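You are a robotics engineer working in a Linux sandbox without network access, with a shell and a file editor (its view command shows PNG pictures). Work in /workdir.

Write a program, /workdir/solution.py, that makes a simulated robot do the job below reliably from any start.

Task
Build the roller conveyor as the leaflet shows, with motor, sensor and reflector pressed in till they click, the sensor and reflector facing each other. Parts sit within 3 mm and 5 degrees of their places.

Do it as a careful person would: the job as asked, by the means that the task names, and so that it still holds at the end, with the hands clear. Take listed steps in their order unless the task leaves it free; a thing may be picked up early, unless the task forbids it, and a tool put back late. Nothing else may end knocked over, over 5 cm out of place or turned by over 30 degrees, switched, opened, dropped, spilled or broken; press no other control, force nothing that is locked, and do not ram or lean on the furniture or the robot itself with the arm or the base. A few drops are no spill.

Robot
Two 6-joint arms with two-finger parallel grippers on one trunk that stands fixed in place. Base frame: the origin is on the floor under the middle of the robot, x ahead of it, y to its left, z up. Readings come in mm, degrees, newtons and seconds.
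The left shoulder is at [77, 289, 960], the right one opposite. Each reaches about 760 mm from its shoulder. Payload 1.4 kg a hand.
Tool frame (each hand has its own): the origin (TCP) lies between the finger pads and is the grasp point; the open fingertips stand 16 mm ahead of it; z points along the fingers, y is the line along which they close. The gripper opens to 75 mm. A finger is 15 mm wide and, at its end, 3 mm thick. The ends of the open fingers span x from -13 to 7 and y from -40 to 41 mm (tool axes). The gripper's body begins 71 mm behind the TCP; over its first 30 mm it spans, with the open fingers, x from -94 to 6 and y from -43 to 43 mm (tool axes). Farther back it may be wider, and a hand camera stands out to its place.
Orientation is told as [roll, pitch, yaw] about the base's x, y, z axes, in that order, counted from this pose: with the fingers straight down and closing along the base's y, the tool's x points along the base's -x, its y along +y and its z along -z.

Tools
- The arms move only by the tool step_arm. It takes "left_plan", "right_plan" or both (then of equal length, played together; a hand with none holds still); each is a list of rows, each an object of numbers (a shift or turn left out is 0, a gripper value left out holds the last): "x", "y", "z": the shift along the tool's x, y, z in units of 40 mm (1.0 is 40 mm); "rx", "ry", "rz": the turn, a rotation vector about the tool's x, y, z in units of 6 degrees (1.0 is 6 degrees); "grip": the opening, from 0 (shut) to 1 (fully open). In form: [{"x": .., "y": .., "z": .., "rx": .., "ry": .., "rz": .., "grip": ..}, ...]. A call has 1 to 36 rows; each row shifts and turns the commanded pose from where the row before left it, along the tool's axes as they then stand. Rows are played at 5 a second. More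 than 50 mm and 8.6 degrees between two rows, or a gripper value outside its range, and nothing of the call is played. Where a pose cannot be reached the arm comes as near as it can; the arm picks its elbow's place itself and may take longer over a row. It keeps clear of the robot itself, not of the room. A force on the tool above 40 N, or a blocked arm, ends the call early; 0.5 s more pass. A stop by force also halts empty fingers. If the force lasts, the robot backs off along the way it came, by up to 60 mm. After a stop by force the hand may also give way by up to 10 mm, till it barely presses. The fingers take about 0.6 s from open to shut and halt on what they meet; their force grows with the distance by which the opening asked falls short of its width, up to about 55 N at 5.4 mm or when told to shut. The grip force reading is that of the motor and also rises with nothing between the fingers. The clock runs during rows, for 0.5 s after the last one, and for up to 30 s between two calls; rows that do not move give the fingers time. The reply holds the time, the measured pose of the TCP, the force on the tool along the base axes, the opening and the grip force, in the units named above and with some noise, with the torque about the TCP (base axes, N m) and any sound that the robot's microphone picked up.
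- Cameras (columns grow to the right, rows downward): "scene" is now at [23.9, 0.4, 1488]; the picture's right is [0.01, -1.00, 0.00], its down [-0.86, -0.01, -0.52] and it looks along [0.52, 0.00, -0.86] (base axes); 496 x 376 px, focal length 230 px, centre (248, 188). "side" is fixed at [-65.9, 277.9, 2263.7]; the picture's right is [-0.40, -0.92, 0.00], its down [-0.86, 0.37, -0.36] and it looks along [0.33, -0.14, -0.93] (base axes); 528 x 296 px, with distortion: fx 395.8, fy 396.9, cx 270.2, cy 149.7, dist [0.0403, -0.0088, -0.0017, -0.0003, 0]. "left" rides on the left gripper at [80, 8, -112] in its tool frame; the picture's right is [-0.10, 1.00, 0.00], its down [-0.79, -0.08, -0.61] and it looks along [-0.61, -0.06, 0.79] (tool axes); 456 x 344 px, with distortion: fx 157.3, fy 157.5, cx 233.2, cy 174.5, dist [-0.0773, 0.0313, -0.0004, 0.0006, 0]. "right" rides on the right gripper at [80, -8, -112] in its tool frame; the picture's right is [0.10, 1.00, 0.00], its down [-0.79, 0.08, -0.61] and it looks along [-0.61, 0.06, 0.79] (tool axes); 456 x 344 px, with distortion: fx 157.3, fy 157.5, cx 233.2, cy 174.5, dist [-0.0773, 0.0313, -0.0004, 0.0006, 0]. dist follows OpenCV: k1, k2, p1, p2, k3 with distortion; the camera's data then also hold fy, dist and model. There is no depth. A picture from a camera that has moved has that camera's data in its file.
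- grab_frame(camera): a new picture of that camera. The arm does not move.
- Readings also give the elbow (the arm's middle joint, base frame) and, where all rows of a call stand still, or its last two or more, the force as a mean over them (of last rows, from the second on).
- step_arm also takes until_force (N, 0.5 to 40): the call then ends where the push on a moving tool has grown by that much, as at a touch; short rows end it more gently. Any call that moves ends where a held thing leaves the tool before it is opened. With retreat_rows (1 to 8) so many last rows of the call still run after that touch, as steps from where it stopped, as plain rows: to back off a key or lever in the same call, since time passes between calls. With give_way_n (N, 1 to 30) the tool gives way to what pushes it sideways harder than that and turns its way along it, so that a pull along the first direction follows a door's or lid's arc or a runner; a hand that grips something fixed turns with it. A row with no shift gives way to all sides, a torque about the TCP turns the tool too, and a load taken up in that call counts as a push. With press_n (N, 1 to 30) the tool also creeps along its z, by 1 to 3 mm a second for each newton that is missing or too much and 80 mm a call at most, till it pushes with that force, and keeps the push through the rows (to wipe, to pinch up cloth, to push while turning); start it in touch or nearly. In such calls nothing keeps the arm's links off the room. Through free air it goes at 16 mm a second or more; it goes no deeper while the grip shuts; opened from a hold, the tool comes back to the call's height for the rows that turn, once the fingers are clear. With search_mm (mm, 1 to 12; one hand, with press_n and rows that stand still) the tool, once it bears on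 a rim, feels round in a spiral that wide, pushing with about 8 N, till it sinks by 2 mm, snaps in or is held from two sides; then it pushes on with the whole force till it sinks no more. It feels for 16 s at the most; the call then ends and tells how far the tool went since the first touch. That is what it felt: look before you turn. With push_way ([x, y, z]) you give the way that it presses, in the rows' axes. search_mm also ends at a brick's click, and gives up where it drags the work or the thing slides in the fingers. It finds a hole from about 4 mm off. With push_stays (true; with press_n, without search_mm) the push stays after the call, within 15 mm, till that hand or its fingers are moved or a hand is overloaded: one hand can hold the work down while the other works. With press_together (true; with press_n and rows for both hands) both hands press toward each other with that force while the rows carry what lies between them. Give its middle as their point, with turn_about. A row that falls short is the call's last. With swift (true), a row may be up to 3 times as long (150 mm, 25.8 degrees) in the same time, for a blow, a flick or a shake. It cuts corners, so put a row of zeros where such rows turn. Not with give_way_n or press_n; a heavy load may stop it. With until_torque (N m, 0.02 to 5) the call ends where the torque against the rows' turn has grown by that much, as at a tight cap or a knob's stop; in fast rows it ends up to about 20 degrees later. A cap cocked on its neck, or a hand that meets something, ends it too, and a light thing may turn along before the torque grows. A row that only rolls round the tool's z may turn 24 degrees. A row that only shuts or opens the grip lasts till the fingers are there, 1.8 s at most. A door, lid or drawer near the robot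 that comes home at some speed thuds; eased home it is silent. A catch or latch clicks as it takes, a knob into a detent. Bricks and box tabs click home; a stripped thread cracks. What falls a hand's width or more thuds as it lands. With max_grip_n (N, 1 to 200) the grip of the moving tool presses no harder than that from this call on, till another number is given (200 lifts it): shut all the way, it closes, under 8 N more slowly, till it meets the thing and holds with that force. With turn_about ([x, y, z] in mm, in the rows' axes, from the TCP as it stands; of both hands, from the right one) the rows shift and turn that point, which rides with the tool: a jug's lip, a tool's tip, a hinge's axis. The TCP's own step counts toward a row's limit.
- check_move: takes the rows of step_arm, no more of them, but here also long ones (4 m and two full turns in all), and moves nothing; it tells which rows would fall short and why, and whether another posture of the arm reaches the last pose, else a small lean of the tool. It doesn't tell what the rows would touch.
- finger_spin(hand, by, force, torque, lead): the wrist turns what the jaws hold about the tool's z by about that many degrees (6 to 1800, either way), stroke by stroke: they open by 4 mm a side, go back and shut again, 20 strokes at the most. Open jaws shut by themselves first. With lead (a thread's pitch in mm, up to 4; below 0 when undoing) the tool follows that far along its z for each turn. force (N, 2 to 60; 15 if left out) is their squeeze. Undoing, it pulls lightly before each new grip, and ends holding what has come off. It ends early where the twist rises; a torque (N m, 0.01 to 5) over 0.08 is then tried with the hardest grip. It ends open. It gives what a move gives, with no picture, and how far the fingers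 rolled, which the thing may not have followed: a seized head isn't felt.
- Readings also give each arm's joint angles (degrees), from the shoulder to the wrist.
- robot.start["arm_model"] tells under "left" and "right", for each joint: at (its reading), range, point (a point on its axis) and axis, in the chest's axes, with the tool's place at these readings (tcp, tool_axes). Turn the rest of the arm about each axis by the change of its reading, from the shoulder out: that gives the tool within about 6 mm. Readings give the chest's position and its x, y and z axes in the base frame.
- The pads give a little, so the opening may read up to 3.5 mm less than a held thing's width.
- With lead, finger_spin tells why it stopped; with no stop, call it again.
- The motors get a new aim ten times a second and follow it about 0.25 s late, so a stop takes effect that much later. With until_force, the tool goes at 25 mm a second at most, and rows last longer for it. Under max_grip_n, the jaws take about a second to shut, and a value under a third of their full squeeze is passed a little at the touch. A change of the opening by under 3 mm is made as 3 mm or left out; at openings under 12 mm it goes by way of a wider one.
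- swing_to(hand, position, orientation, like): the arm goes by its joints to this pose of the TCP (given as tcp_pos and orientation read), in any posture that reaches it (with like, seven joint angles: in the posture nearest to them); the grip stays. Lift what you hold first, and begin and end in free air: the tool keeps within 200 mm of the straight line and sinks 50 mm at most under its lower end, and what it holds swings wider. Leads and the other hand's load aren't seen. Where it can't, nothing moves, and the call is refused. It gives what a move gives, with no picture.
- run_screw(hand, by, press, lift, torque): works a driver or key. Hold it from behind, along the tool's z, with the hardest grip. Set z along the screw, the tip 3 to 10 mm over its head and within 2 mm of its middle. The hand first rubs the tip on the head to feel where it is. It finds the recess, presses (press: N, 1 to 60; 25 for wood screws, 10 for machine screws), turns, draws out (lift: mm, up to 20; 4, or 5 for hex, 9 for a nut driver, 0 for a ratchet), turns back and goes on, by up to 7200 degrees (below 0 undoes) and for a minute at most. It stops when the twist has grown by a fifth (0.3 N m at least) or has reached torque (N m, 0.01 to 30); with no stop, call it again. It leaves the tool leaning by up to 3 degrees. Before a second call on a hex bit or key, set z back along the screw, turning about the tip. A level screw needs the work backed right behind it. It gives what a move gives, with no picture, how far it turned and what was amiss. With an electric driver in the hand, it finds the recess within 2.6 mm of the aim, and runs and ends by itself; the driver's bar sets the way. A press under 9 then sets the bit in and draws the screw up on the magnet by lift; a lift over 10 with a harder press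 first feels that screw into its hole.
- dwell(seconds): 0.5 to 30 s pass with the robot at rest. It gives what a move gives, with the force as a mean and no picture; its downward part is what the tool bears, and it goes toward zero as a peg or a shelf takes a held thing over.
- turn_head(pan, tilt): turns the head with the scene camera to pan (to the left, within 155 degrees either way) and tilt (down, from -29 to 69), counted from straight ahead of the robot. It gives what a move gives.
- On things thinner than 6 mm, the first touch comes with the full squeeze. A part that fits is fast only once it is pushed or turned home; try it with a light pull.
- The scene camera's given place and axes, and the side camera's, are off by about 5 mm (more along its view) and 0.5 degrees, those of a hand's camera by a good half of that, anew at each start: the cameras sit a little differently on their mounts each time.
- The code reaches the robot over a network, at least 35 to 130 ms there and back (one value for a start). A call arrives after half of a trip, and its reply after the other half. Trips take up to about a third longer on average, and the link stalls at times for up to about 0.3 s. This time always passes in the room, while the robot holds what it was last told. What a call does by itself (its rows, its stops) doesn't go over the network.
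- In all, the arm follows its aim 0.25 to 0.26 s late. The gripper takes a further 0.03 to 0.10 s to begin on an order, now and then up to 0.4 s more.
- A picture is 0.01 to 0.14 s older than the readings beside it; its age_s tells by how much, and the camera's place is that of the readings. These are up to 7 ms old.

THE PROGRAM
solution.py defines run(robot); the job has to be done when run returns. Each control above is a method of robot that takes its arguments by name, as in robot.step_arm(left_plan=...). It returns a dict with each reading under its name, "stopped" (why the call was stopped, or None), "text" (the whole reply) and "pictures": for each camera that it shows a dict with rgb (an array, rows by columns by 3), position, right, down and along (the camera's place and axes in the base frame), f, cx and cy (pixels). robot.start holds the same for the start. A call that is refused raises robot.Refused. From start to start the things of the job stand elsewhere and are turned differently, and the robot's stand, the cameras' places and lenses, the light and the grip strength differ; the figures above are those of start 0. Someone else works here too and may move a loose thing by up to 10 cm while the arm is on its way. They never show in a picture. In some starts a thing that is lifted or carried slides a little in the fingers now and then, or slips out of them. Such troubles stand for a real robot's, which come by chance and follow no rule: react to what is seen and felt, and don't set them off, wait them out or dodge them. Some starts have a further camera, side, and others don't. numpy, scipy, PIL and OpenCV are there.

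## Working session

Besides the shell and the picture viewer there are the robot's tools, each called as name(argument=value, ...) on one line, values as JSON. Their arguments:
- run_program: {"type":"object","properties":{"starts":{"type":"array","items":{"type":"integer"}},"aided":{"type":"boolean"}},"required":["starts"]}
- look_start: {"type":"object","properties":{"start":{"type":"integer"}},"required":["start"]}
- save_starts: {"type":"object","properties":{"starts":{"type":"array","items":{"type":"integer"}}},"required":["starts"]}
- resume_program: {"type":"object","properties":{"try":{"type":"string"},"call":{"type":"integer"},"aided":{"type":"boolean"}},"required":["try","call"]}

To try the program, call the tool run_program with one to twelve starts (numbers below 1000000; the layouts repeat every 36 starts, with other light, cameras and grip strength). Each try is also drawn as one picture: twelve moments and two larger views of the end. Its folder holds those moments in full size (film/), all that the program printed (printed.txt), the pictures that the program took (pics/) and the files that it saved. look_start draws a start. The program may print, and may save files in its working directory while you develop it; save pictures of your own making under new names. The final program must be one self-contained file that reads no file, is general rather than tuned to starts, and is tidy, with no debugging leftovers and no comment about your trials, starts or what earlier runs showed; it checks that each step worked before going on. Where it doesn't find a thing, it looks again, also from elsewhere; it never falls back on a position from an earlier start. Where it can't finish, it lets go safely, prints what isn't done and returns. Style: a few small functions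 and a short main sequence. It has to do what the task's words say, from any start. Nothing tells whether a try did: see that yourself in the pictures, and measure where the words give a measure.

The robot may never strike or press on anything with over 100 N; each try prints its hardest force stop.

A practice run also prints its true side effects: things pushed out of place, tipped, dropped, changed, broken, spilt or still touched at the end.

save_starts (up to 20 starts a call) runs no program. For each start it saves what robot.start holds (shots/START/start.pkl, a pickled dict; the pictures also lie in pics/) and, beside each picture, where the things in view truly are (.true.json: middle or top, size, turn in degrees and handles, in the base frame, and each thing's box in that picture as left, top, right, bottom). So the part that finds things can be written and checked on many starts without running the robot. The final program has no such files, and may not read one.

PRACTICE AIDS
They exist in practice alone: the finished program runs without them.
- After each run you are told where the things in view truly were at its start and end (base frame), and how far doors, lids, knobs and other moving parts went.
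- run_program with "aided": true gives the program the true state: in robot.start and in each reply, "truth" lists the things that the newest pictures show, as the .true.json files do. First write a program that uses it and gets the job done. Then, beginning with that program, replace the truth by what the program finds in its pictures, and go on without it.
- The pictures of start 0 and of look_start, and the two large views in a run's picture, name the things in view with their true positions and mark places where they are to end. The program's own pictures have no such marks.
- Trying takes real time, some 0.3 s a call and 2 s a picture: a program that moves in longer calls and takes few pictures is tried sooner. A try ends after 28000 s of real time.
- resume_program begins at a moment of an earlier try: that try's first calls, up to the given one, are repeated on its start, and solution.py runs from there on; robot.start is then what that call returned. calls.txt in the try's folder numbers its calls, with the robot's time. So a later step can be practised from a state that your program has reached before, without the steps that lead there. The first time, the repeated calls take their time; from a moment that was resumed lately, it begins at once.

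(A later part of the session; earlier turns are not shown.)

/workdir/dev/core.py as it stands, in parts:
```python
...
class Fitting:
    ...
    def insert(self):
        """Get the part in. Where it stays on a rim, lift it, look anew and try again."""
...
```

```bash
cd /workdir; cat src/p7_find.py src/p8_cell.py
```

```text
# ---------------------------------------------------------------- finding things on the table

COLOURS = {      # lightness and its spread, redness and greenness (all as against the table's), and how telling it is
    'table': (0, 0.1, 0, 0, 0), 'paper': (0.05, 0.2, -0.05, -0.01, 1), 'steel': (-0.4, 0.4, -0.04, -0.008, 0.5),
    'slate': (-0.7, 0.2, -0.09, -0.02, 3), 'black': (-1.4, 0.4, -0.05, -0.015, 0.8), 'wood': (-0.45, 0.3, 0.11, -0.01, 1),
    'yellow': (-0.35, 0.45, 0.28, 0.09, 1), 'red': (-0.9, 0.45, 0.35, -0.15, 1.5), 'orange': (-0.7, 0.45, 0.39, -0.07, 1.5),
    'green': (-0.7, 0.4, -0.14, 0.22, 3), 'blue': (-0.7, 0.45, -0.32, -0.09, 1.5), 'hole': (-1.4, 1, 0, 0, 0)}
HOLDERS = CRADLE, STAND
WORK_AREA = np.array([(150, -620), (800, 680)])


def grid(area, step, z):
    x, y = np.meshgrid(*[np.arange(low, high, step) for low, high in area.T], indexing='ij')
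    return np.dstack([x, y, 0 * x + z])


def table_colour(views):
    points = grid(WORK_AREA + [(80, 150), (-200, -150)], 20, TABLE).reshape(-1, 3)
    return np.median(np.concatenate([sample(v.rgb, v.pixels(points[unhidden(v, points, [])])) for v in views]), 0)


def likeness(rgb, colour):
    """How like a colour these pixels are, from 0 to 1; they are given in units of the table's colour."""
    light, spread, redness, greenness, _ = COLOURS[colour]
    r, g, b = np.moveaxis(rgb, -1, 0)
    total, hue = r + g + b + 0.15, complex(redness, greenness)
    off = ((r - b + 1j * (g - (r + b) / 2)) / total - hue) * np.exp(-1j * np.angle(hue))
    along, across = off.real / (0.014 + 0.3 * abs(hue)), off.imag / (0.012 + 0.07 * abs(hue))
    return np.exp(-0.5 * (((np.log(total / 3.15) - light) / spread) ** 2 + along ** 2 + across ** 2))


def balance(view, table):
    """Give a view its colours in units of the table's, with broad light and shade evened out."""
    rgb = np.float32(view.rgb / table)
    grey = rgb.mean(2) + 1e-3
    bare = likeness(rgb / grey[..., None], 'table') * view.mask * np.minimum(grey, 1) ** 4
    shade = cv2.blur(bare * grey + 0.01, (41, 41)) / cv2.blur(bare + 0.01, (41, 41))
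    view.tones = rgb / shade[..., None]


def evidence(view, pixels, feature):
    """For a colour: 1 where it shows, -1 on bare ground, else 0. For 'edge': the doubled direction of slopes."""
    if feature == 'edge':
        dx, dy = np.gradient(np.log(sample(view.light, pixels) @ np.ones(3, np.float32) + 12))
        return (dx + 1j * dy) ** 2 / (dx * dx + dy * dy + 0.01)
    rgb = sample(view.tones, pixels)
    return np.log((likeness(rgb, feature) + 0.05) / (sum(likeness(rgb, ground) for ground in view.grounds) + 0.05)) / 3


def table_rim(view):
    """Points all round the table's top."""
    points = grid(WORK_AREA + [(-50, -150), (250, 150)], 6, TABLE)
    bare = np.uint8(likeness(sample(view.tones, view.pixels(points)), 'table') > 0.03)
    _, labels, stats, _ = cv2.connectedComponentsWithStats(cv2.erode(bare, np.ones((3, 3))))
    hull = cv2.convexHull(np.float32(points[labels == 1 + stats[1:, 4].argmax(), :2]))[:, 0]
    rim = np.linspace(hull, np.roll(hull, -1, 0), 20, axis=1).reshape(-1, 2)
    return np.c_[rim, np.full(len(rim), TABLE)]


def rivals(kind, things):
    """The things with which this kind cannot share a place: parts may lie on the wooden holders."""
    return [t for t in things if t.kind not in HOLDERS or kind in HOLDERS]


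def unexplained(view, rim, things):
    """A mask of the pixels on the table that none of these things accounts for."""
    mask = cv2.fillPoly(0 * view.mask, [np.int32(view.pixels(rim))], 1) & view.mask
    for thing in things:
        for solid in thing.kind.shape.solids:
            corners = apply(thing.pose, solid.corners)
            if apply(inv(view.pose), corners)[:, 2].min() > 10:
                view.outline(corners, mask, grow=1)
    return mask


def probes(shape, rest):
    """Rows of a point, the feature to look for there, and its weight."""
    def some(rows, count):
        return rows[np.random.default_rng(0).permutation(len(rows))[:count]]

    rows, shares = [], {c: COLOURS[c][4] for c in shape.colours if COLOURS[c][4]}
    for colour, share in shares.items():
        points = some(shape.patches[shape.colours == colour, :3], 48 // len(shares))
        rows += [(point, colour, share / sum(shares.values()) / len(points)) for point in apply(rest, points)]
    edges = np.c_[apply(rest, shape.points), shape.tangents @ rest[:3, :3].T]
    edges = some(edges[np.abs(edges[:, 5]) < np.abs(edges[:, 5]).min() + 0.3], 50)
    return rows + [(e[:3], 'edge', -complex(e[3], -e[4]) ** 2 * 1.2 / len(edges)) for e in edges]


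def layer(views, masks, points, feature):
    """A map of the views' mean evidence for a feature on a level grid of points."""
    total, count = 0, 1
    for view, mask in zip(views, masks):
        pixels = view.pixels(points)
        count += sample(view.mask, pixels, cv2.INTER_NEAREST)
        total += sample(mask, pixels, cv2.INTER_NEAREST) * evidence(view, pixels, feature)
    return np.complex64(total / count)


def proposals(views, masks, kind, rests, area):
    """Try a kind of thing in each of these poses, turned and shifted all over an area. Yield distinct poses, the likeliest first."""
    radius, span = kind.shape.radius, 40 if kind is LEAFLET else 90 if kind.half_turn else 180
    step = max(4, radius / 28)
    margin = int(norm(kind.shape.corners, axis=1).max() / step) + 3
    spots, wide = grid(area, step, TABLE), grid(area + np.array([[-margin], [margin + 1]]) * step, step, TABLE)
    maps, found, chosen = functools.cache(lambda z, feature: layer(views, masks, wide + [0, 0, z + 3], feature)), [], []
    for rest in rests:
        points, features, weights = (np.array(column) for column in zip(*probes(kind.shape, rest)))
        layers = [maps(z, feature) for z, feature in zip(np.round(points[:, 2] / (1.5 * step)) * 1.5 * step, features)]
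        for yaw in np.arange(-span, span, min(12, 80 * step / radius)):
            cells = np.round(apply(turn('z', yaw), points)[:, :2] / step).astype(int) + margin
            turned = np.complex64(weights * np.exp(-2j * np.radians(yaw) * (features == 'edge')))
            total = sum(values[i:i + spots.shape[0], j:j + spots.shape[1]] * weight
                        for (i, j), values, weight in zip(cells.tolist(), layers, turned)).real.copy()
            peaks = np.flatnonzero(total == cv2.dilate(total, np.ones((5, 5))))
            found += [(total.flat[i], spots.reshape(-1, 3)[i], yaw, rest) for i in peaks[np.argsort(-total.flat[peaks])[:4]]]
    for _, spot, yaw, rest in sorted(found, key=lambda f: -f[0]):
        pose = flat(*spot, yaw) @ rest
        if all(distance(kind, pose, other) > 3 * step + 0.15 * radius for other in chosen):
            chosen.append(pose)
            yield pose


def distance(kind, A, B):
    """How far the corners of a thing move between two poses."""
    corners = kind.shape.corners
    return min(norm(apply(A @ turn('z', 180 * half), corners) - apply(B, corners), axis=1).max()
               for half in {0, kind.half_turn})


def rested(kind, pose, things):
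    """The nearest pose in which a thing lies flat, on the table or on a wooden holder. On other things it may lie anyhow."""
    rest = min([*kind.rests, *kind.falls], key=lambda r: norm(r[2, :3] - pose[2, :3]))
    level = flat(0, 0, 0, yaw_of(pose @ inv(rest))) @ rest
    middle = apply(pose, kind.shape.middle[None])
    under = {t.kind for t in things if t.kind in (BED, *HOLDERS)
             and t.kind.shape.holds(apply(inv(t.pose), middle) * [1, 1, 0] + [0, 0, -1 if t.kind is BED else 1])[0]}
    level = shift(*(middle - apply(level, kind.shape.middle[None]))[0, :2], TABLE + 8 * bool(under)) @ level
    propped = distance(kind, pose, level) > 10 and clearance(moved(pose, kind.balls), things, 0) < 6
    return pose if BED in under or propped else level


def shown_patches(view, thing, others):
    """The pixels of the patches on a thing's faces, and how large each one shows."""
    patches = thing.kind.shape.patches
    points, normals = apply(thing.pose, patches[:, :3]), patches[:, 3:6] @ thing.pose[:3, :3].T
    areas = np.maximum(((view.pose[:3, 3] - points) * normals).sum(1), 0) * patches[:, 6]
    return view.pixels(points), areas * unhidden(view, points, [thing, *others]) + 1e-9


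def colour_support(view, thing, others):
    """The mean evidence for a thing's colours where a view shows its faces."""
    (pixels, areas), colours = shown_patches(view, thing, others), thing.kind.shape.colours
    if thing.kind in ROLLERS:
        body = areas * (np.abs(thing.kind.shape.patches[:, 0]) < 40)
        if body.sum() > 100 and (evidence(view, pixels, 'green') @ body > 0.19 * body.sum()) != (thing.kind is DRIVE_ROLLER):
            return -0.6
    support = {c: evidence(view, pixels[colours == c], c) @ areas[colours == c] / (areas[colours == c].sum() + 1)
               for c in np.unique(colours)}
    mean = np.average([0.35, *support.values()], weights=[0.7] + [COLOURS[colour][4] for colour in support]) - 0.35
    return max(mean, -0.15) if thing.kind is FRAME else mean      # a frame may mirror the table


def marking_support(view, thing, others):
    """How the red light from a thing's faces correlates with its marking."""
    if not thing.kind.marking:
        return 0
    (pixels, areas), colours = shown_patches(view, thing, others), thing.kind.shape.colours
    spread = np.cov(colours == thing.kind.marking[0], np.log(sample(view.light, pixels)[:, 0] + 2),
                    aweights=areas * np.isin(colours, thing.kind.marking))
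    return spread[0, 1] / np.sqrt((spread[0, 0] + 0.002) * (spread[1, 1] + 0.05))


def examine(view, kind, pose, others):
    """Fit a resting thing to a view from about this pose; return it with a score from about 0 to 2."""
    thing = Thing(kind, rested(kind, pose, others))
    found = fit([view], [thing], shift(*thing.middle), (6, 6, 1.5, 0.5, 0.5, 500 / kind.shape.radius), COARSE[2:8], others)
    thing.pose = found.motion @ thing.pose
    crowded = clearance(moved(thing.pose, kind.balls), rivals(kind, others), 0) < -6
    edges = visible_edges(view, [thing], others)
    shown = np.sqrt(edges.lengths @ edges.sizes / (kind.shape.lengths @ np.where(kind.shape.smooth, 0.1, 0.45)))
    return thing, (found.quality + colour_support(view, thing, others)) * shown - crowded


def scan(view, kind, pose, others):
    """Examine a pose, and others along the thing's length, of which its long edges tell nothing."""
    shifts = [x for x in (0, -8, 8, -16, 16, -24, 24, -40, 40) if abs(x) < kind.shape.radius / 3]
    found = [examine(view, kind, pose @ shift(x), others) for x in shifts]
    return found[np.argmax([score - 0.04 * bool(x) for (_, score), x in zip(found, shifts)])]


def judge(views, kind, pose, others):
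    """Examine a pose in the three views that show it best."""
    points = apply(pose, kind.shape.points[::8])
    worth = np.array([unhidden(v, points, others).mean() * v.f[0] / norm(v.pose[:3, 3] - pose[:3, 3]) for v in views]) ** 2
    best = np.argsort(-worth)[:3]
    things, scores = zip(*[examine(views[i], kind, pose, others) for i in best])
    return things[np.argmax(scores * worth[best] ** 0.2)], np.average(scores, weights=worth[best] + 1e-9)


def find(views, kind, area, rim, others):
    """The best match for a kind of thing at rest within an area, and its score."""
    masks = [unexplained(view, rim, rivals(kind, others)) for view in views]
    found = [judge(views, kind, pose, others) for pose in itertools.islice(proposals(views, masks, kind, kind.rests, area), 4)]
    best = max(found, key=lambda f: f[1])
    return max([best] + [judge(views, kind, best[0].pose @ twin, others) for twin in kind.twins[1:]], key=lambda f: f[1])


def tumbles(kind, heights):
    """Poses in which a part may have come to lie after a fall, with its lowest point at one of these heights."""
    for rest in [*kind.rests, *kind.falls]:
        x, y, z = np.ptp(apply(rest, kind.shape.corners), axis=0) / 2
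        slopes = [[np.degrees(np.arcsin(rise / half)) for rise in range(-36, 37, 12) if abs(rise) < 0.7 * half] for half in (x, max(y, z))]
        for pitch, roll, height in itertools.product(*slopes, heights):
            pose = turn('y', pitch) @ turn('x', roll) @ rest
            yield shift(z=height - apply(pose, kind.shape.corners)[:, 2].min()) @ pose


def find_fallen(views, kind, area, rim, others):
    """The best match for a part that may lie anyhow within an area, on or against other things, and its score."""
    bed = next(t for t in others if t.kind is BED)
    heights = (0, 11, 23, 35, 47, 59, 70) if norm(bed.middle[:2] - area.mean(0)) < 260 else (0, 8)
    masks = [unexplained(view, rim, [t for t in rivals(kind, others) if not t.fitted and t is not bed]) for view in views]
    poses = proposals(views, masks, kind, tumbles(kind, heights), area)
    found = [(None, 0)]
    for pose in itertools.islice((p for p in itertools.islice(poses, 200) if abs(clearance(moved(p, kind.balls), others)) < 8), 16):
        thing = Thing(kind, pose)
        for blurs in (COARSE[:4], COARSE[3:7]):
            frame = thing.pose @ shift(*kind.shape.middle)
            thing.pose = fit(views, [thing], frame, (8, 8, 8, 0.1 if kind in ROLLERS else 8, 8, 8), blurs, others).motion @ thing.pose
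        found.append((thing, judge(views, kind, thing.pose, others)[1] + np.mean([marking_support(v, thing, others) for v in views]) / 3))
    note('fallen', [f[1] for f in found])  #dbg
    return max(found, key=lambda f: f[1])


def orient(view, part, others):
    """Tell which way round a part lies, by this view and the earlier ones. Return whether that has changed."""
    twins = [scan(view, part.kind, part.pose @ twin, others) for twin in part.kind.twins]
    votes = part.votes + np.array([score + marking_support(view, thing, others) for thing, score in twins])
    note('twins', [t[1] for t in twins], [marking_support(view, t[0], others) for t in twins], list(votes))  #dbg
    best = votes.argmax()
    part.pose, part.votes = twins[best][0].pose if best else part.pose, np.roll(votes, -best)
    return best > 0


# ---------------------------------------------------------------- keeping track of the table

STOCK = {BED: 1, LEAFLET: 1, RAIL: 2, CRADLE: 1, STAND: 1, STOP: 1, SENSOR: 1, REFLECTOR: 1, FRAME: 2,
         DRIVE_ROLLER: 1, ROLLER: 4, MOTOR: 1}


AROUND = np.array([[-130], [130]])       # how far from its old place a thing is looked for first


class Cell:
    """The arms, and all that is known to lie on the table."""

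    def __init__(self, robot):
        self.robot, self.rim, self.mishaps = robot, None, 0
        self.arms = [Arm(robot, side) for side in ('left', 'right')]
        self.arms[0].partner, self.arms[1].partner = self.arms[::-1]
        self.things, self.lost = [Thing(MOUNT, MOUNT_POSE)], []

    @property
    def bed(self):
        return next(t for t in self.things if t.kind is BED)

    @property
    def assembly(self):
        return [t for t in self.things if t.kind is BED or t.fitted]

    def besides(self, *things):
        return [t for t in self.things if t not in things]

    def loose(self, kind):
        return [t for t in self.things if t.kind is kind and not t.fitted]

    def lacking(self):
        return [kind for kind, count in STOCK.items() if sum(t.kind is kind for t in self.things) < count]

    def lose(self, thing):
        self.things, self.lost = self.besides(thing), self.lost + [thing] * (self.mishaps > 0)

    def nearest(self, point):
        return self.arms[int(point[1] < 0)]

    def use(self, arm=None):
        """Park every arm but this one."""
        for other in self.arms:
            if other is not arm and gap(other.pose, other.rest_pose())[0] > 40:
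                other.travel(other.rest_pose(), self.things)
        return arm

    def look(self, arm):
        view = arm.look()
        balance(view, arm.table)
        return view

    def look_at(self, arm, points, distance, swivel=0, part=None):
        """Look at some points with this arm or else the other, and measure what shows. Return the view, if there is one."""
        for arm in arm, arm.partner:
            pose, cost = viewpoint(arm, points, distance, self.things, self.besides(part), swivel)
            if np.isfinite(cost):
                self.use(arm).travel(pose, self.things, 75)
                view = self.look(arm)
                self.refresh(view, part)
                return view

    def overview(self, pan=0):
        self.use()
        self.robot.turn_head(pan=pan, tilt=60)
        view = View(self.robot.grab_frame(camera='scene')['pictures']['scene'])
        balance(view, table_colour([view]))
        self.rim = table_rim(view) if self.rim is None else self.rim
        return view

    def gather(self, views, demands, kinds=STOCK, refuted=()):
        """Add the lacking things that the views show, the clearest first. Return where others might lie."""
        hunches = {}
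        for demand, kind in itertools.product(demands, kinds):
            while kind in self.lacking():
                others = self.things + [t for t in refuted if t.kind is kind]
                thing, score = hunches[kind] = find(views, kind, WORK_AREA, self.rim, others)
                note('find', kind.name, demand, score, thing.middle, truth=thing)  #dbg
                if score < demand:
                    break
                self.things.append(thing)
        return [thing.middle for thing, score in hunches.values() if 0.35 < score < demands[-1]]

    def blind_spots(self, views):
        """Points over the free table, the one that the views have shown least first."""
        points = grid(WORK_AREA + [(40, 80), (-60, -80)], 15, TABLE + 15).reshape(-1, 3)
        points = points[clearance(np.c_[points, np.zeros(len(points))][:, None], rivals(ROLLER, self.things), 0) > 10]
        seen = sum(unhidden(v, points, self.things) * (v.f[0] / norm(points - v.pose[:3, 3], axis=1)) ** 2 for v in views)
        near = np.exp(-(norm(points[:, None, :2] - points[None, :, :2], axis=2) / 30) ** 2)
        return points[np.argsort(-near @ (1 / (seen + 0.03)))]

    def unsettled(self):
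        return set(self.lacking()) - set(HOLDERS) or not all(t.sure for t in self.things)

    def confirm(self, thing):
        """Look at a thing from up to three sides, and strike it out if it does not show. Return the views."""
        views = []
        for swivel in (0, 40, -40):
            if thing in self.things and not thing.sure:
                views += filter(None, [self.look_at(self.nearest(thing.middle), thing.spots(), 270, swivel, thing)])
                note('spot', thing.middle, thing.kind.name, len(views))  #dbg
        if views and not thing.sure and thing in self.things:
            self.lose(thing)
        thing.sure = True
        return views

    def seek(self, kind, spot):
        """Look from several sides for a part that has fallen near a spot."""
        arm, points = self.nearest(spot), np.c_[circle(*spot[:2], 70, 8), np.full(8, TABLE + 40)]
        views = list(filter(None, [self.look_at(arm, points, 260, swivel) for swivel in (-55, 0, 55)]))
        for view in views:
            view.grounds = ['table', 'slate']
        thing, score = find_fallen(views, kind, spot[:2] + AROUND, self.rim, self.things) if views else (None, 0)
        note('seek', kind.name, score, truth=thing, seek=(views, kind, spot, self))  #dbg
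        if score > 0.55:
            thing.sure = True
            self.things.append(thing)

    def complete(self):
        """Search the table, from ever new viewpoints, till every thing has been found and seen from near by."""
        views, tried, hunches, refuted = [], [], [], []
        while len(tried) < 24 and (self.lacking() or self.unsettled()):
            while self.lost:
                thing = self.lost.pop()
                if thing.kind in self.lacking():
                    self.seek(thing.kind, thing.middle)
            if self.lacking() and not views:
                views = [self.overview()]
                hunches = self.gather(views, (0.8, 0.65), refuted=refuted)
            unsure = max((t for t in self.things if not t.sure), key=lambda t: t.pose[1, 3], default=None)
            if unsure:
                spot, fresh = unsure.middle, self.confirm(unsure)
                refuted += [unsure] * (unsure not in self.things)
            elif not self.lacking():
                break
            else:
                spot = next(p for p in [*hunches, *self.blind_spots(views)] if all(norm(p - other) > 70 for other in tried))
                points = spot + np.c_[circle(0, 0, 25, 8), np.zeros(8)]
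                fresh = list(filter(None, [self.look_at(self.nearest(spot), points, 270, (0, 40, -40)[len(tried) % 3])]))
                note('spot', spot, None, len(fresh))  #dbg
            tried.append(spot)
            if views and fresh:
                views += fresh
                hunches = self.gather([views[0], views[-1]], (0.7, 0.55), refuted=refuted)
        for kind in set(self.lacking()) - set(HOLDERS):
            self.seek(kind, self.bed.middle)
        if set(self.lacking()) - set(HOLDERS):
            raise Trouble('not found: ' + ', '.join(kind.name for kind in self.lacking()))

    def refresh(self, view, part):
        """Measure a part, and the things that a view shows well. Those that have gone are looked for nearby."""
        for thing in sorted(self.besides(*self.assembly), key=lambda t: t is not part):
            kind, others = thing.kind, self.besides(thing)
            shown = unhidden(view, apply(thing.pose, kind.shape.points[::4]), others).mean()
            far = norm(thing.middle - view.pose[:3, 3]) > 300 + kind.shape.radius
            if thing is not part and (kind in (MOUNT, LEAFLET) or far or shown < 0.7):
                continue
            found, score = (scan if thing is part else examine)(view, kind, thing.pose, others)
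            if score < 0.6:
                nearby = find([view], kind, thing.middle[:2] + AROUND, self.rim, others)
                found, score = nearby if nearby[1] > max(score + 0.15, 0.6) else (found, score)
            note('refresh', kind.name, shown, score, distance(kind, thing.pose, found.pose), truth=found)  #dbg
            if distance(kind, thing.pose, found.pose) > 20:
                thing.votes = 0.0
            thing.sure = score > (0.42 if kind is FRAME else 0.58) or thing.sure and score > 0.4
            thing.pose = found.pose if score > 0.4 else thing.pose
            if thing is part and score < 0.25:
                self.lose(thing)
            elif thing is part and score > 0.4:
                orient(view, part, others)

    def follow_bed(self):
        """If the bed has been moved, move all that is fitted along with it and return True."""
        view, assembly, before = self.overview(), self.assembly, self.bed.pose
        found, score = find([view], BED, before[:2, 3] + AROUND, self.rim, self.besides(*assembly))
        note('follow', score, distance(BED, before, found.pose), truth=found)  #dbg
        if score < 0.55 or distance(BED, before, found.pose) < 7:
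            return False
        for thing in assembly:
            thing.pose = found.pose @ inv(before) @ thing.pose
        return True


def get_to_know(cell):
    """Find the things from above, calibrate both arms on the bed, and search for what is still lacking."""
    for arm in cell.arms:
        arm.swing(arm.model.solve(arm.rest_pose()))
    for pan in (0, 15, -15):
        if set(cell.lacking()) & {BED, LEAFLET, SENSOR, REFLECTOR}:
            view = cell.overview(pan)
            cell.gather([view], (0.5,), (BED, LEAFLET))
            cell.gather([view], (0.8, 0.65))
    if set(cell.lacking()) & {BED, LEAFLET}:
        raise Trouble('the bed and the leaflet are not both in sight')
    for _ in range(3):
        learnt = [learn_arm(cell.use(arm), cell.bed, cell.things) for arm in cell.arms]
        cell.things[0].pose = cell.arms[0].chain.place @ inv(cell.arms[0].model.place) @ MOUNT_POSE
        if not cell.follow_bed() and all(learnt):
            return
    raise Trouble("the hands' cameras do not find the bed")
```

```bash
cd /workdir; cat > solution.py <<'EOF'
import sys; sys.path.insert(0,'/workdir/dev')
def run(robot):
    from harness import job, START
    job(robot,upto=5,troubles=8,drops=[(0,3),(1,4),(2,4)][START%3])
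EOF
cp -r src /tmp/src_032; cd dev; python -c "import harness" && echo ok
```

```text
ok
```

run_program(starts=[36,37,38,39,41,46,48,52,53,55,64,66], aided=true)

```text
start 36: the program ran to its end; ended at 1741 s after 812 calls; force stops 0; side effects: none; picture: runs/032_start36/film.png
truly, at the start (base frame, mm): conveyor bed middle [445.0, -1.0, 752.0], turned -85.0 degrees; side frame middle [452.0, 310.0, 775.0], turned -82.0 degrees; guide rail middle [287.0, 340.0, 748.0], turned 55.0 degrees; side frame middle [644.0, 374.0, 775.0], turned 116.0 degrees; guide rail middle [385.0, 346.0, 748.0], turned -90.0 degrees; drive roller middle [475.0, -486.0, 751.0], turned 98.0 degrees; steel roller middle [258.0, -290.0, 751.0], turned -180.0 degrees; steel roller middle [286.0, -128.0, 751.0], turned 167.0 degrees; steel roller middle [373.0, -249.0, 759.0], turned -90.0 degrees; steel roller middle [571.0, -265.0, 751.0], turned 166.0 degrees; end stop middle [385.0, -441.0, 770.0], turned -96.0 degrees; gear motor middle [641.0, -377.0, 754.0], turned -37.0 degrees; light sensor middle [493.0, -261.0, 800.0], turned -83.0 degrees; reflector middle [500.0, -325.0, 800.0], turned -83.0 degrees; roller cradle middle [373.0, -292.0, 746.0], turned -90.0 degrees; post stand middle [496.0, -293.0, 749.0], turned -83.0 degrees
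truly, at the end (base frame, mm): conveyor bed middle [445.0, -2.0, 752.0], turned -85.0 degrees; side frame middle [503.0, 4.0, 786.0], turned 95.0 degrees; guide rail middle [287.0, 340.0, 748.0], turned 55.0 degrees; side frame middle [387.0, -7.0, 786.0], turned -85.0 degrees; guide rail middle [385.0, 346.0, 748.0], turned -90.0 degrees; drive roller middle [437.0, 78.0, 796.0], turned -85.0 degrees; steel roller middle [258.0, -290.0, 751.0], turned -180.0 degrees; steel roller middle [440.0, 38.0, 796.0], turned 95.0 degrees; steel roller middle [373.0, -249.0, 759.0], turned -90.0 degrees; steel roller middle [571.0, -265.0, 751.0], turned 166.0 degrees; end stop middle [385.0, -441.0, 770.0], turned -96.0 degrees; gear motor middle [446.0, 79.0, 768.0], turned -85.0 degrees; light sensor middle [493.0, -261.0, 800.0], turned -83.0 degrees; reflector middle [500.0, -325.0, 800.0], turned -83.0 degrees; roller cradle middle [373.0, -292.0, 746.0], turned -90.0 degrees
built 238

start 37: the program ran to its end; ended at 1425 s after 699 calls; force stops 0; side effects: none; picture: runs/032_start37/film.png
truly, at the start (base frame, mm): conveyor bed middle [348.0, 99.0, 752.0], turned 172.0 degrees; side frame middle [405.0, 369.0, 775.0], turned -85.0 degrees; guide rail middle [231.0, 402.0, 748.0], turned -79.0 degrees; side frame middle [592.0, 405.0, 775.0], turned 31.0 degrees; guide rail middle [284.0, 374.0, 748.0], turned -93.0 degrees; drive roller middle [296.0, -331.0, 759.0], turned -95.0 degrees; steel roller middle [478.0, -445.0, 751.0], turned -160.0 degrees; steel roller middle [352.0, -71.0, 751.0], turned -100.0 degrees; steel roller middle [191.0, -189.0, 751.0], turned 16.0 degrees; steel roller middle [420.0, -451.0, 751.0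], turned -179.0 degrees; end stop middle [597.0, -336.0, 770.0], turned -125.0 degrees; gear motor middle [545.0, -232.0, 754.0], turned 54.0 degrees; light sensor middle [449.0, -193.0, 800.0], turned -104.0 degrees; reflector middle [433.0, -256.0, 800.0], turned -104.0 degrees; roller cradle middle [300.0, -286.0, 746.0], turned -95.0 degrees; post stand middle [440.0, -225.0, 749.0], turned -104.0 degrees
truly, at the end (base frame, mm): conveyor bed middle [348.0, 99.0, 752.0], turned 172.0 degrees; side frame middle [356.0, 156.0, 786.0], turned 172.0 degrees; guide rail middle [231.0, 402.0, 748.0], turned -79.0 degrees; side frame middle [340.0, 41.0, 786.0], turned -8.0 degrees; guide rail middle [284.0, 374.0, 748.0], turned -93.0 degrees; drive roller middle [427.0, 87.0, 796.0], turned -8.0 degrees; steel roller middle [510.0, -260.0, 751.0], turned -110.0 degrees; steel roller middle [342.0, 93.0, 762.0], turned 104.0 degrees; steel roller middle [191.0, -189.0, 751.0], turned 16.0 degrees; steel roller middle [388.0, 91.0, 796.0], turned -8.0 degrees; end stop middle [597.0, -336.0, 770.0], turned -125.0 degrees; gear motor middle [427.0, 80.0, 768.0], turned 172.0 degrees; light sensor middle [448.0, -193.0, 800.0], turned -104.0 degrees; reflector middle [432.0, -256.0, 800.0], turned -104.0 degrees; roller cradle middle [300.0, -287.0, 746.0], turned -95.0 degrees
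built 224

start 38: the program ran to its end; ended at 1139 s after 602 calls; force stops 0; side effects: none; picture: runs/032_start38/film.png
truly, at the start (base frame, mm): conveyor bed middle [425.0, 52.0, 752.0], turned -99.0 degrees; side frame middle [446.0, 394.0, 775.0], turned -93.0 degrees; guide rail middle [257.0, 179.0, 748.0], turned 81.0 degrees; side frame middle [603.0, 424.0, 775.0], turned -131.0 degrees; guide rail middle [366.0, 363.0, 748.0], turned -74.0 degrees; drive roller middle [356.0, -333.0, 759.0], turned -100.0 degrees; steel roller middle [349.0, -377.0, 759.0], turned -100.0 degrees; steel roller middle [464.0, -518.0, 751.0], turned 53.0 degrees; steel roller middle [696.0, -230.0, 751.0], turned 82.0 degrees; steel roller middle [248.0, -112.0, 751.0], turned 176.0 degrees; end stop middle [527.0, -410.0, 770.0], turned -93.0 degrees; gear motor middle [517.0, -178.0, 754.0], turned 115.0 degrees; light sensor middle [507.0, -267.0, 800.0], turned -92.0 degrees; reflector middle [504.0, -332.0, 800.0], turned -92.0 degrees; roller cradle middle [364.0, -289.0, 746.0], turned -100.0 degrees; post stand middle [505.0, -299.0, 749.0], turned -92.0 degrees
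truly, at the end (base frame, mm): conveyor bed middle [425.0, 52.0, 752.0], turned -99.0 degrees; side frame middle [482.0, 43.0, 786.0], turned 81.0 degrees; guide rail middle [257.0, 179.0, 748.0], turned 81.0 degrees; side frame middle [368.0, 60.0, 786.0], turned -99.0 degrees; guide rail middle [366.0, 363.0, 748.0], turned -74.0 degrees; drive roller middle [436.0, 131.0, 796.0], turned -99.0 degrees; steel roller middle [349.0, -377.0, 759.0], turned -100.0 degrees; steel roller middle [431.0, 91.0, 796.0], turned 81.0 degrees; steel roller middle [696.0, -230.0, 751.0], turned 82.0 degrees; steel roller middle [426.0, 73.0, 762.0], turned -139.0 degrees; end stop middle [527.0, -410.0, 770.0], turned -93.0 degrees; gear motor middle [445.0, 130.0, 768.0], turned -99.0 degrees; light sensor middle [507.0, -267.0, 800.0], turned -92.0 degrees; reflector middle [504.0, -332.0, 800.0], turned -92.0 degrees; roller cradle middle [364.0, -289.0, 746.0], turned -100.0 degrees
built 163

start 39: the program ran to its end; ended at 1195 s after 583 calls; force stops 0; side effects: none; picture: runs/032_start39/film.png
truly, at the start (base frame, mm): conveyor bed middle [438.0, 58.0, 752.0], turned -89.0 degrees; side frame middle [426.0, 386.0, 775.0], turned -93.0 degrees; guide rail middle [464.0, 234.0, 748.0], turned 3.0 degrees; side frame middle [695.0, 440.0, 775.0], turned 142.0 degrees; guide rail middle [294.0, 328.0, 748.0], turned -66.0 degrees; drive roller middle [378.0, -270.0, 759.0], turned -88.0 degrees; steel roller middle [335.0, -402.0, 751.0], turned -70.0 degrees; steel roller middle [266.0, 169.0, 751.0], turned -140.0 degrees; steel roller middle [276.0, -167.0, 751.0], turned 162.0 degrees; steel roller middle [530.0, -447.0, 751.0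], turned -131.0 degrees; end stop middle [623.0, -333.0, 770.0], turned -68.0 degrees; gear motor middle [282.0, -24.0, 754.0], turned -11.0 degrees; light sensor middle [526.0, -222.0, 800.0], turned -95.0 degrees; reflector middle [519.0, -287.0, 800.0], turned -95.0 degrees; roller cradle middle [377.0, -224.0, 746.0], turned -88.0 degrees; conveyor leaflet middle [718.0, -43.0, 873.0], turned -79.0 degrees
truly, at the end (base frame, mm): conveyor bed middle [438.0, 58.0, 752.0], turned -89.0 degrees; side frame middle [495.0, 59.0, 786.0], turned 91.0 degrees; guide rail middle [464.0, 234.0, 748.0], turned 3.0 degrees; side frame middle [380.0, 57.0, 786.0], turned -89.0 degrees; guide rail middle [294.0, 328.0, 748.0], turned -66.0 degrees; drive roller middle [470.0, 54.0, 762.0], turned 1.0 degrees; steel roller middle [335.0, -402.0, 751.0], turned -70.0 degrees; steel roller middle [266.0, 169.0, 751.0], turned -140.0 degrees; steel roller middle [276.0, -167.0, 751.0], turned 162.0 degrees; steel roller middle [530.0, -447.0, 751.0], turned -131.0 degrees; end stop middle [623.0, -333.0, 770.0], turned -68.0 degrees; gear motor middle [444.0, 138.0, 768.0], turned -89.0 degrees; light sensor middle [526.0, -222.0, 800.0], turned -95.0 degrees; reflector middle [519.0, -287.0, 800.0], turned -95.0 degrees; conveyor leaflet middle [718.0, -43.0, 873.0], turned -79.0 degrees; roller cradle middle [377.0, -225.0, 746.0], turned -88.0 degrees
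not finished: 3 too many troubles

start 41: the program ran to its end; ended at 1500 s after 625 calls; force stops 0; side effects: conv side1 on the floor; conv side0 is still touched; picture: runs/032_start41/film.png
truly, at the start (base frame, mm): conveyor bed middle [372.0, 32.0, 752.0], turned 168.0 degrees; side frame middle [441.0, 319.0, 775.0], turned -88.0 degrees; guide rail middle [355.0, 397.0, 748.0], turned 78.0 degrees; side frame middle [590.0, 417.0, 775.0], turned 67.0 degrees; guide rail middle [275.0, 311.0, 748.0], turned 76.0 degrees; drive roller middle [527.0, -507.0, 751.0], turned -10.0 degrees; steel roller middle [316.0, -452.0, 751.0], turned 119.0 degrees; steel roller middle [497.0, -176.0, 751.0], turned -54.0 degrees; steel roller middle [355.0, -237.0, 759.0], turned -89.0 degrees; steel roller middle [250.0, -277.0, 751.0], turned 168.0 degrees; end stop middle [571.0, -407.0, 770.0], turned -81.0 degrees; gear motor middle [648.0, -335.0, 754.0], turned -173.0 degrees; light sensor middle [510.0, -271.0, 800.0], turned -101.0 degrees; reflector middle [496.0, -335.0, 800.0], turned -101.0 degrees; roller cradle middle [355.0, -280.0, 746.0], turned -89.0 degrees; post stand middle [503.0, -303.0, 749.0], turned -101.0 degrees
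truly, at the end (base frame, mm): conveyor bed middle [372.0, 32.0, 752.0], turned 168.0 degrees; side frame middle [372.0, 70.0, 828.0], turned -12.0 degrees; guide rail middle [355.0, 397.0, 748.0], turned 78.0 degrees; side frame middle [-8.0, -780.0, 14.0], turned 133.0 degrees; guide rail middle [275.0, 311.0, 748.0], turned 76.0 degrees; drive roller middle [527.0, -507.0, 751.0], turned -10.0 degrees; steel roller middle [294.0, -426.0, 751.0], turned -59.0 degrees; steel roller middle [488.0, -434.0, 751.0], turned -81.0 degrees; steel roller middle [355.0, -237.0, 759.0], turned -89.0 degrees; steel roller middle [250.0, -277.0, 751.0], turned 168.0 degrees; end stop middle [319.0, -125.0, 770.0], turned -60.0 degrees; gear motor middle [449.0, 7.0, 768.0], turned 168.0 degrees; light sensor middle [465.0, -468.0, 769.0], turned -81.0 degrees; reflector middle [477.0, -537.0, 780.0], turned -80.0 degrees; roller cradle middle [355.0, -280.0, 746.0], turned -89.0 degrees; conveyor leaflet middle [699.0, -32.0, 873.0], turned -80.0 degrees
not finished: 2 too many troubles

start 46: the program ran to its end; ended at 1925 s after 996 calls; force stops 0; side effects: none; picture: runs/032_start46/film.png
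truly, at the start (base frame, mm): conveyor bed middle [403.0, 130.0, 752.0], turned -9.0 degrees; side frame middle [566.0, 505.0, 775.0], turned 14.0 degrees; guide rail middle [306.0, 374.0, 748.0], turned -78.0 degrees; side frame middle [678.0, 398.0, 775.0], turned 167.0 degrees; guide rail middle [382.0, 431.0, 748.0], turned -96.0 degrees; drive roller middle [368.0, -210.0, 759.0], turned -102.0 degrees; steel roller middle [422.0, -369.0, 751.0], turned -69.0 degrees; steel roller middle [248.0, -68.0, 751.0], turned -4.0 degrees; steel roller middle [386.0, -123.0, 759.0], turned -102.0 degrees; steel roller middle [269.0, -346.0, 751.0], turned -89.0 degrees; end stop middle [619.0, -180.0, 770.0], turned -93.0 degrees; gear motor middle [566.0, -234.0, 754.0], turned -72.0 degrees; light sensor middle [489.0, -98.0, 800.0], turned -84.0 degrees; reflector middle [494.0, -163.0, 800.0], turned -84.0 degrees; roller cradle middle [377.0, -165.0, 746.0], turned -102.0 degrees; post stand middle [491.0, -131.0, 749.0], turned -84.0 degrees
truly, at the end (base frame, mm): conveyor bed middle [403.0, 130.0, 752.0], turned -9.0 degrees; side frame middle [413.0, 187.0, 786.0], turned 171.0 degrees; guide rail middle [306.0, 374.0, 748.0], turned -78.0 degrees; side frame middle [394.0, 72.0, 786.0], turned -9.0 degrees; guide rail middle [382.0, 431.0, 748.0], turned -96.0 degrees; drive roller middle [325.0, 142.0, 796.0], turned -9.0 degrees; steel roller middle [363.0, 134.0, 796.0], turned -10.0 degrees; steel roller middle [469.0, 134.0, 762.0], turned 54.0 degrees; steel roller middle [386.0, -124.0, 759.0], turned -102.0 degrees; steel roller middle [269.0, -346.0, 751.0], turned -89.0 degrees; end stop middle [619.0, -180.0, 770.0], turned -93.0 degrees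; gear motor middle [326.0, 150.0, 768.0], turned -10.0 degrees; light sensor middle [489.0, -98.0, 800.0], turned -84.0 degrees; reflector middle [494.0, -163.0, 800.0], turned -84.0 degrees
built 392

start 48: the program ran to its end; ended at 1015 s after 545 calls; force stops 0; side effects: none; picture: runs/032_start48/film.png
truly, at the start (base frame, mm): conveyor bed middle [489.0, 67.0, 752.0], turned -85.0 degrees; side frame middle [501.0, 405.0, 775.0], turned -87.0 degrees; guide rail middle [302.0, 343.0, 748.0], turned 108.0 degrees; side frame middle [631.0, 415.0, 775.0], turned -92.0 degrees; guide rail middle [407.0, 393.0, 748.0], turned -79.0 degrees; drive roller middle [632.0, -390.0, 751.0], turned -80.0 degrees; steel roller middle [325.0, -120.0, 751.0], turned -12.0 degrees; steel roller middle [449.0, -145.0, 759.0], turned -97.0 degrees; steel roller middle [444.0, -188.0, 759.0], turned -97.0 degrees; steel roller middle [356.0, -449.0, 751.0], turned 29.0 degrees; end stop middle [477.0, -387.0, 770.0], turned -106.0 degrees; gear motor middle [669.0, -264.0, 754.0], turned -179.0 degrees; light sensor middle [553.0, -159.0, 800.0], turned -74.0 degrees; reflector middle [571.0, -221.0, 800.0], turned -74.0 degrees; roller cradle middle [438.0, -231.0, 746.0], turned -97.0 degrees
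truly, at the end (base frame, mm): conveyor bed middle [489.0, 67.0, 752.0], turned -85.0 degrees; side frame middle [547.0, 72.0, 786.0], turned 95.0 degrees; guide rail middle [302.0, 343.0, 748.0], turned 108.0 degrees; side frame middle [431.0, 63.0, 786.0], turned -85.0 degrees; guide rail middle [407.0, 393.0, 748.0], turned -79.0 degrees; drive roller middle [481.0, 147.0, 796.0], turned 95.0 degrees; steel roller middle [484.0, 107.0, 796.0], turned 94.0 degrees; steel roller middle [449.0, -145.0, 759.0], turned -97.0 degrees; steel roller middle [444.0, -188.0, 759.0], turned -97.0 degrees; steel roller middle [356.0, -449.0, 751.0], turned 29.0 degrees; end stop middle [477.0, -387.0, 770.0], turned -106.0 degrees; gear motor middle [491.0, 147.0, 768.0], turned -86.0 degrees; light sensor middle [553.0, -159.0, 800.0], turned -74.0 degrees; reflector middle [571.0, -221.0, 800.0], turned -74.0 degrees
built 112

start 52: the program ran to its end; ended at 2098 s after 1301 calls; force stops 0; side effects: conv side1 is still touched; picture: runs/032_start52/film.png
truly, at the start (base frame, mm): conveyor bed middle [385.0, 33.0, 752.0], turned 178.0 degrees; side frame middle [444.0, 334.0, 775.0], turned -88.0 degrees; guide rail middle [263.0, 292.0, 748.0], turned -91.0 degrees; side frame middle [625.0, 334.0, 775.0], turned 1.0 degrees; guide rail middle [349.0, 361.0, 748.0], turned -105.0 degrees; drive roller middle [702.0, -272.0, 751.0], turned -110.0 degrees; steel roller middle [241.0, -194.0, 751.0], turned -19.0 degrees; steel roller middle [479.0, -150.0, 751.0], turned 164.0 degrees; steel roller middle [419.0, -517.0, 751.0], turned -40.0 degrees; steel roller middle [368.0, -296.0, 759.0], turned -89.0 degrees; end stop middle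 [629.0, -410.0, 770.0], turned -126.0 degrees; gear motor middle [356.0, -142.0, 754.0], turned -157.0 degrees; light sensor middle [489.0, -278.0, 800.0], turned -88.0 degrees; reflector middle [491.0, -343.0, 800.0], turned -88.0 degrees; roller cradle middle [368.0, -294.0, 746.0], turned -89.0 degrees; post stand middle [489.0, -310.0, 749.0], turned -88.0 degrees
truly, at the end (base frame, mm): conveyor bed middle [386.0, 32.0, 752.0], turned 178.0 degrees; side frame middle [425.0, -13.0, 765.0], turned -48.0 degrees; guide rail middle [263.0, 292.0, 748.0], turned -91.0 degrees; side frame middle [388.0, -29.0, 817.0], turned -2.0 degrees; guide rail middle [349.0, 361.0, 748.0], turned -105.0 degrees; drive roller middle [702.0, -272.0, 751.0], turned -110.0 degrees; steel roller middle [241.0, -194.0, 751.0], turned -19.0 degrees; steel roller middle [499.0, -155.0, 751.0], turned -16.0 degrees; steel roller middle [419.0, -517.0, 751.0], turned -40.0 degrees; steel roller middle [368.0, -296.0, 759.0], turned -89.0 degrees; end stop middle [629.0, -410.0, 770.0], turned -126.0 degrees; gear motor middle [465.0, 21.0, 768.0], turned 178.0 degrees; light sensor middle [489.0, -278.0, 800.0], turned -88.0 degrees; reflector middle [491.0, -343.0, 800.0], turned -88.0 degrees; roller cradle middle [368.0, -294.0, 746.0], turned -89.0 degrees; post stand middle [489.0, -310.0, 749.0], turned -88.0 degrees
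not finished: 1 too many troubles

start 53: the program ran to its end; ended at 1974 s after 865 calls; force stops 0; side effects: none; picture: runs/032_start53/film.png
truly, at the start (base frame, mm): conveyor bed middle [454.0, 113.0, 752.0], turned -167.0 degrees; side frame middle [520.0, 423.0, 775.0], turned -86.0 degrees; guide rail middle [362.0, 455.0, 748.0], turned -96.0 degrees; side frame middle [607.0, 412.0, 775.0], turned -83.0 degrees; guide rail middle [449.0, 422.0, 748.0], turned -97.0 degrees; drive roller middle [296.0, -162.0, 751.0], turned -24.0 degrees; steel roller middle [405.0, -248.0, 759.0], turned -93.0 degrees; steel roller middle [415.0, -72.0, 759.0], turned -93.0 degrees; steel roller middle [708.0, -277.0, 751.0], turned -171.0 degrees; steel roller middle [427.0, -472.0, 751.0], turned 5.0 degrees; end stop middle [575.0, -364.0, 770.0], turned -95.0 degrees; gear motor middle [585.0, -107.0, 754.0], turned -81.0 degrees; light sensor middle [516.0, -81.0, 800.0], turned -89.0 degrees; reflector middle [517.0, -146.0, 800.0], turned -89.0 degrees; roller cradle middle [410.0, -158.0, 746.0], turned -93.0 degrees; post stand middle [516.0, -113.0, 749.0], turned -89.0 degrees
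truly, at the end (base frame, mm): conveyor bed middle [454.0, 113.0, 752.0], turned -167.0 degrees; side frame middle [520.0, 423.0, 775.0], turned -86.0 degrees; guide rail middle [362.0, 455.0, 748.0], turned -96.0 degrees; side frame middle [607.0, 412.0, 775.0], turned -83.0 degrees; guide rail middle [449.0, 422.0, 748.0], turned -97.0 degrees; steel roller middle [405.0, -248.0, 759.0], turned -93.0 degrees; steel roller middle [415.0, -72.0, 759.0], turned -93.0 degrees; steel roller middle [708.0, -277.0, 751.0], turned -171.0 degrees; steel roller middle [427.0, -472.0, 751.0], turned 5.0 degrees; end stop middle [575.0, -364.0, 770.0], turned -95.0 degrees; gear motor middle [316.0, 301.0, 754.0], turned -41.0 degrees; light sensor middle [356.0, -345.0, 792.0], turned -90.0 degrees; reflector middle [309.0, -74.0, 792.0], turned -120.0 degrees
not finished: 0 the motor is not in its place

start 55: the program ran to its end; ended at 1004 s after 455 calls; force stops 0; side effects: none; picture: runs/032_start55/film.png
truly, at the start (base frame, mm): conveyor bed middle [458.0, 191.0, 752.0], turned -95.0 degrees; side frame middle [398.0, 564.0, 775.0], turned 90.0 degrees; guide rail middle [274.0, 476.0, 748.0], turned -91.0 degrees; side frame middle [605.0, 588.0, 775.0], turned 22.0 degrees; guide rail middle [423.0, 392.0, 748.0], turned -178.0 degrees; drive roller middle [380.0, -137.0, 759.0], turned -87.0 degrees; steel roller middle [382.0, -181.0, 759.0], turned -87.0 degrees; steel roller middle [248.0, 275.0, 751.0], turned 178.0 degrees; steel roller middle [284.0, -4.0, 751.0], turned 148.0 degrees; steel roller middle [453.0, -322.0, 751.0], turned 169.0 degrees; end stop middle [590.0, -213.0, 770.0], turned -118.0 degrees;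 gear motor middle [602.0, -95.0, 754.0], turned 178.0 degrees; light sensor middle [483.0, -18.0, 800.0], turned -77.0 degrees; reflector middle [497.0, -81.0, 800.0], turned -77.0 degrees; roller cradle middle [378.0, -92.0, 746.0], turned -87.0 degrees; post stand middle [490.0, -50.0, 749.0], turned -77.0 degrees
truly, at the end (base frame, mm): conveyor bed middle [458.0, 191.0, 752.0], turned -95.0 degrees; side frame middle [524.0, 225.0, 774.0], turned 60.0 degrees; guide rail middle [274.0, 476.0, 748.0], turned -91.0 degrees; side frame middle [605.0, 588.0, 775.0], turned 22.0 degrees; guide rail middle [423.0, 392.0, 748.0], turned -178.0 degrees; drive roller middle [380.0, -137.0, 759.0], turned -87.0 degrees; steel roller middle [382.0, -181.0, 759.0], turned -87.0 degrees; steel roller middle [248.0, 275.0, 751.0], turned 178.0 degrees; steel roller middle [284.0, -4.0, 751.0], turned 148.0 degrees; steel roller middle [453.0, -322.0, 751.0], turned 169.0 degrees; end stop middle [274.0, 104.0, 770.0], turned -29.0 degrees; gear motor middle [474.0, 270.0, 768.0], turned -95.0 degrees; light sensor middle [483.0, -18.0, 800.0], turned -77.0 degrees; reflector middle [497.0, -81.0, 800.0], turned -77.0 degrees; conveyor leaflet middle [722.0, 251.0, 873.0], turned -85.0 degrees; post stand middle [490.0, -50.0, 749.0], turned -77.0 degrees
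not finished: 1 too many troubles

start 64: the program ran to its end; ended at 3017 s after 1116 calls; force stops 0; side effects: none; picture: runs/032_start64/film.png
truly, at the start (base frame, mm): conveyor bed middle [490.0, 15.0, 752.0], turned 177.0 degrees; side frame middle [595.0, 355.0, 775.0], turned -73.0 degrees; guide rail middle [420.0, 355.0, 748.0], turned -92.0 degrees; side frame middle [362.0, 323.0, 775.0], turned -87.0 degrees; guide rail middle [497.0, 354.0, 748.0], turned 76.0 degrees; drive roller middle [568.0, -441.0, 751.0], turned -99.0 degrees; steel roller middle [470.0, -320.0, 759.0], turned -100.0 degrees; steel roller middle [374.0, -197.0, 751.0], turned 4.0 degrees; steel roller middle [719.0, -264.0, 751.0], turned -72.0 degrees; steel roller middle [485.0, -233.0, 759.0], turned -100.0 degrees; end stop middle [640.0, -369.0, 770.0], turned -85.0 degrees; gear motor middle [534.0, 184.0, 754.0], turned -124.0 degrees; light sensor middle [596.0, -189.0, 800.0], turned -83.0 degrees; reflector middle [604.0, -254.0, 800.0], turned -83.0 degrees; roller cradle middle [485.0, -232.0, 746.0], turned -100.0 degrees
truly, at the end (base frame, mm): conveyor bed middle [490.0, 15.0, 752.0], turned 177.0 degrees; side frame middle [595.0, 355.0, 775.0], turned -73.0 degrees; guide rail middle [420.0, 355.0, 748.0], turned -92.0 degrees; side frame middle [467.0, 50.0, 782.0], turned 10.0 degrees; guide rail middle [497.0, 355.0, 748.0], turned 75.0 degrees; drive roller middle [568.0, -441.0, 751.0], turned -99.0 degrees; steel roller middle [470.0, -320.0, 759.0], turned -100.0 degrees; steel roller middle [374.0, -197.0, 751.0], turned 4.0 degrees; steel roller middle [719.0, -264.0, 751.0], turned -72.0 degrees; steel roller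 middle [485.0, -233.0, 759.0], turned -100.0 degrees; end stop middle [640.0, -369.0, 770.0], turned -85.0 degrees; gear motor middle [570.0, 3.0, 768.0], turned 177.0 degrees; light sensor middle [596.0, -189.0, 800.0], turned -83.0 degrees; reflector middle [604.0, -254.0, 800.0], turned -83.0 degrees; roller cradle middle [485.0, -232.0, 746.0], turned -100.0 degrees; post stand middle [600.0, -222.0, 749.0], turned -83.0 degrees
not finished: 1 too many troubles

start 66: the program ran to its end; ended at 1100 s after 561 calls; force stops 0; side effects: none; picture: runs/032_start66/film.png
truly, at the start (base frame, mm): conveyor bed middle [369.0, 29.0, 752.0], turned -92.0 degrees; side frame middle [387.0, 465.0, 775.0], turned 98.0 degrees; guide rail middle [219.0, 295.0, 748.0], turned -96.0 degrees; side frame middle [515.0, 460.0, 775.0], turned 99.0 degrees; guide rail middle [302.0, 421.0, 748.0], turned -85.0 degrees; drive roller middle [610.0, -232.0, 751.0], turned 27.0 degrees; steel roller middle [329.0, -426.0, 751.0], turned -69.0 degrees; steel roller middle [196.0, -218.0, 751.0], turned 165.0 degrees; steel roller middle [203.0, 85.0, 751.0], turned 163.0 degrees; steel roller middle [557.0, -441.0, 751.0], turned -90.0 degrees; end stop middle [594.0, -336.0, 770.0], turned -61.0 degrees; gear motor middle [204.0, -66.0, 754.0], turned -29.0 degrees; light sensor middle [423.0, -218.0, 800.0], turned -102.0 degrees; reflector middle [409.0, -281.0, 800.0], turned -102.0 degrees; roller cradle middle [315.0, -245.0, 746.0], turned -90.0 degrees; post stand middle [416.0, -250.0, 749.0], turned -102.0 degrees
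truly, at the end (base frame, mm): conveyor bed middle [369.0, 29.0, 752.0], turned -92.0 degrees; side frame middle [311.0, 32.0, 786.0], turned -92.0 degrees; guide rail middle [219.0, 295.0, 748.0], turned -96.0 degrees; side frame middle [426.0, 26.0, 786.0], turned 87.0 degrees; guide rail middle [302.0, 421.0, 748.0], turned -85.0 degrees; drive roller middle [371.0, 109.0, 796.0], turned 87.0 degrees; steel roller middle [370.0, 69.0, 796.0], turned -93.0 degrees; steel roller middle [196.0, -218.0, 751.0], turned 165.0 degrees; steel roller middle [203.0, 85.0, 751.0], turned 163.0 degrees; steel roller middle [557.0, -441.0, 751.0], turned -90.0 degrees; end stop middle [594.0, -336.0, 770.0], turned -61.0 degrees; gear motor middle [380.0, 109.0, 768.0], turned -93.0 degrees; light sensor middle [423.0, -218.0, 800.0], turned -102.0 degrees; reflector middle [409.0, -281.0, 800.0], turned -102.0 degrees; roller cradle middle [315.0, -245.0, 746.0], turned -90.0 degrees; post stand middle [416.0, -250.0, 749.0], turned -102.0 degrees
built 149
```

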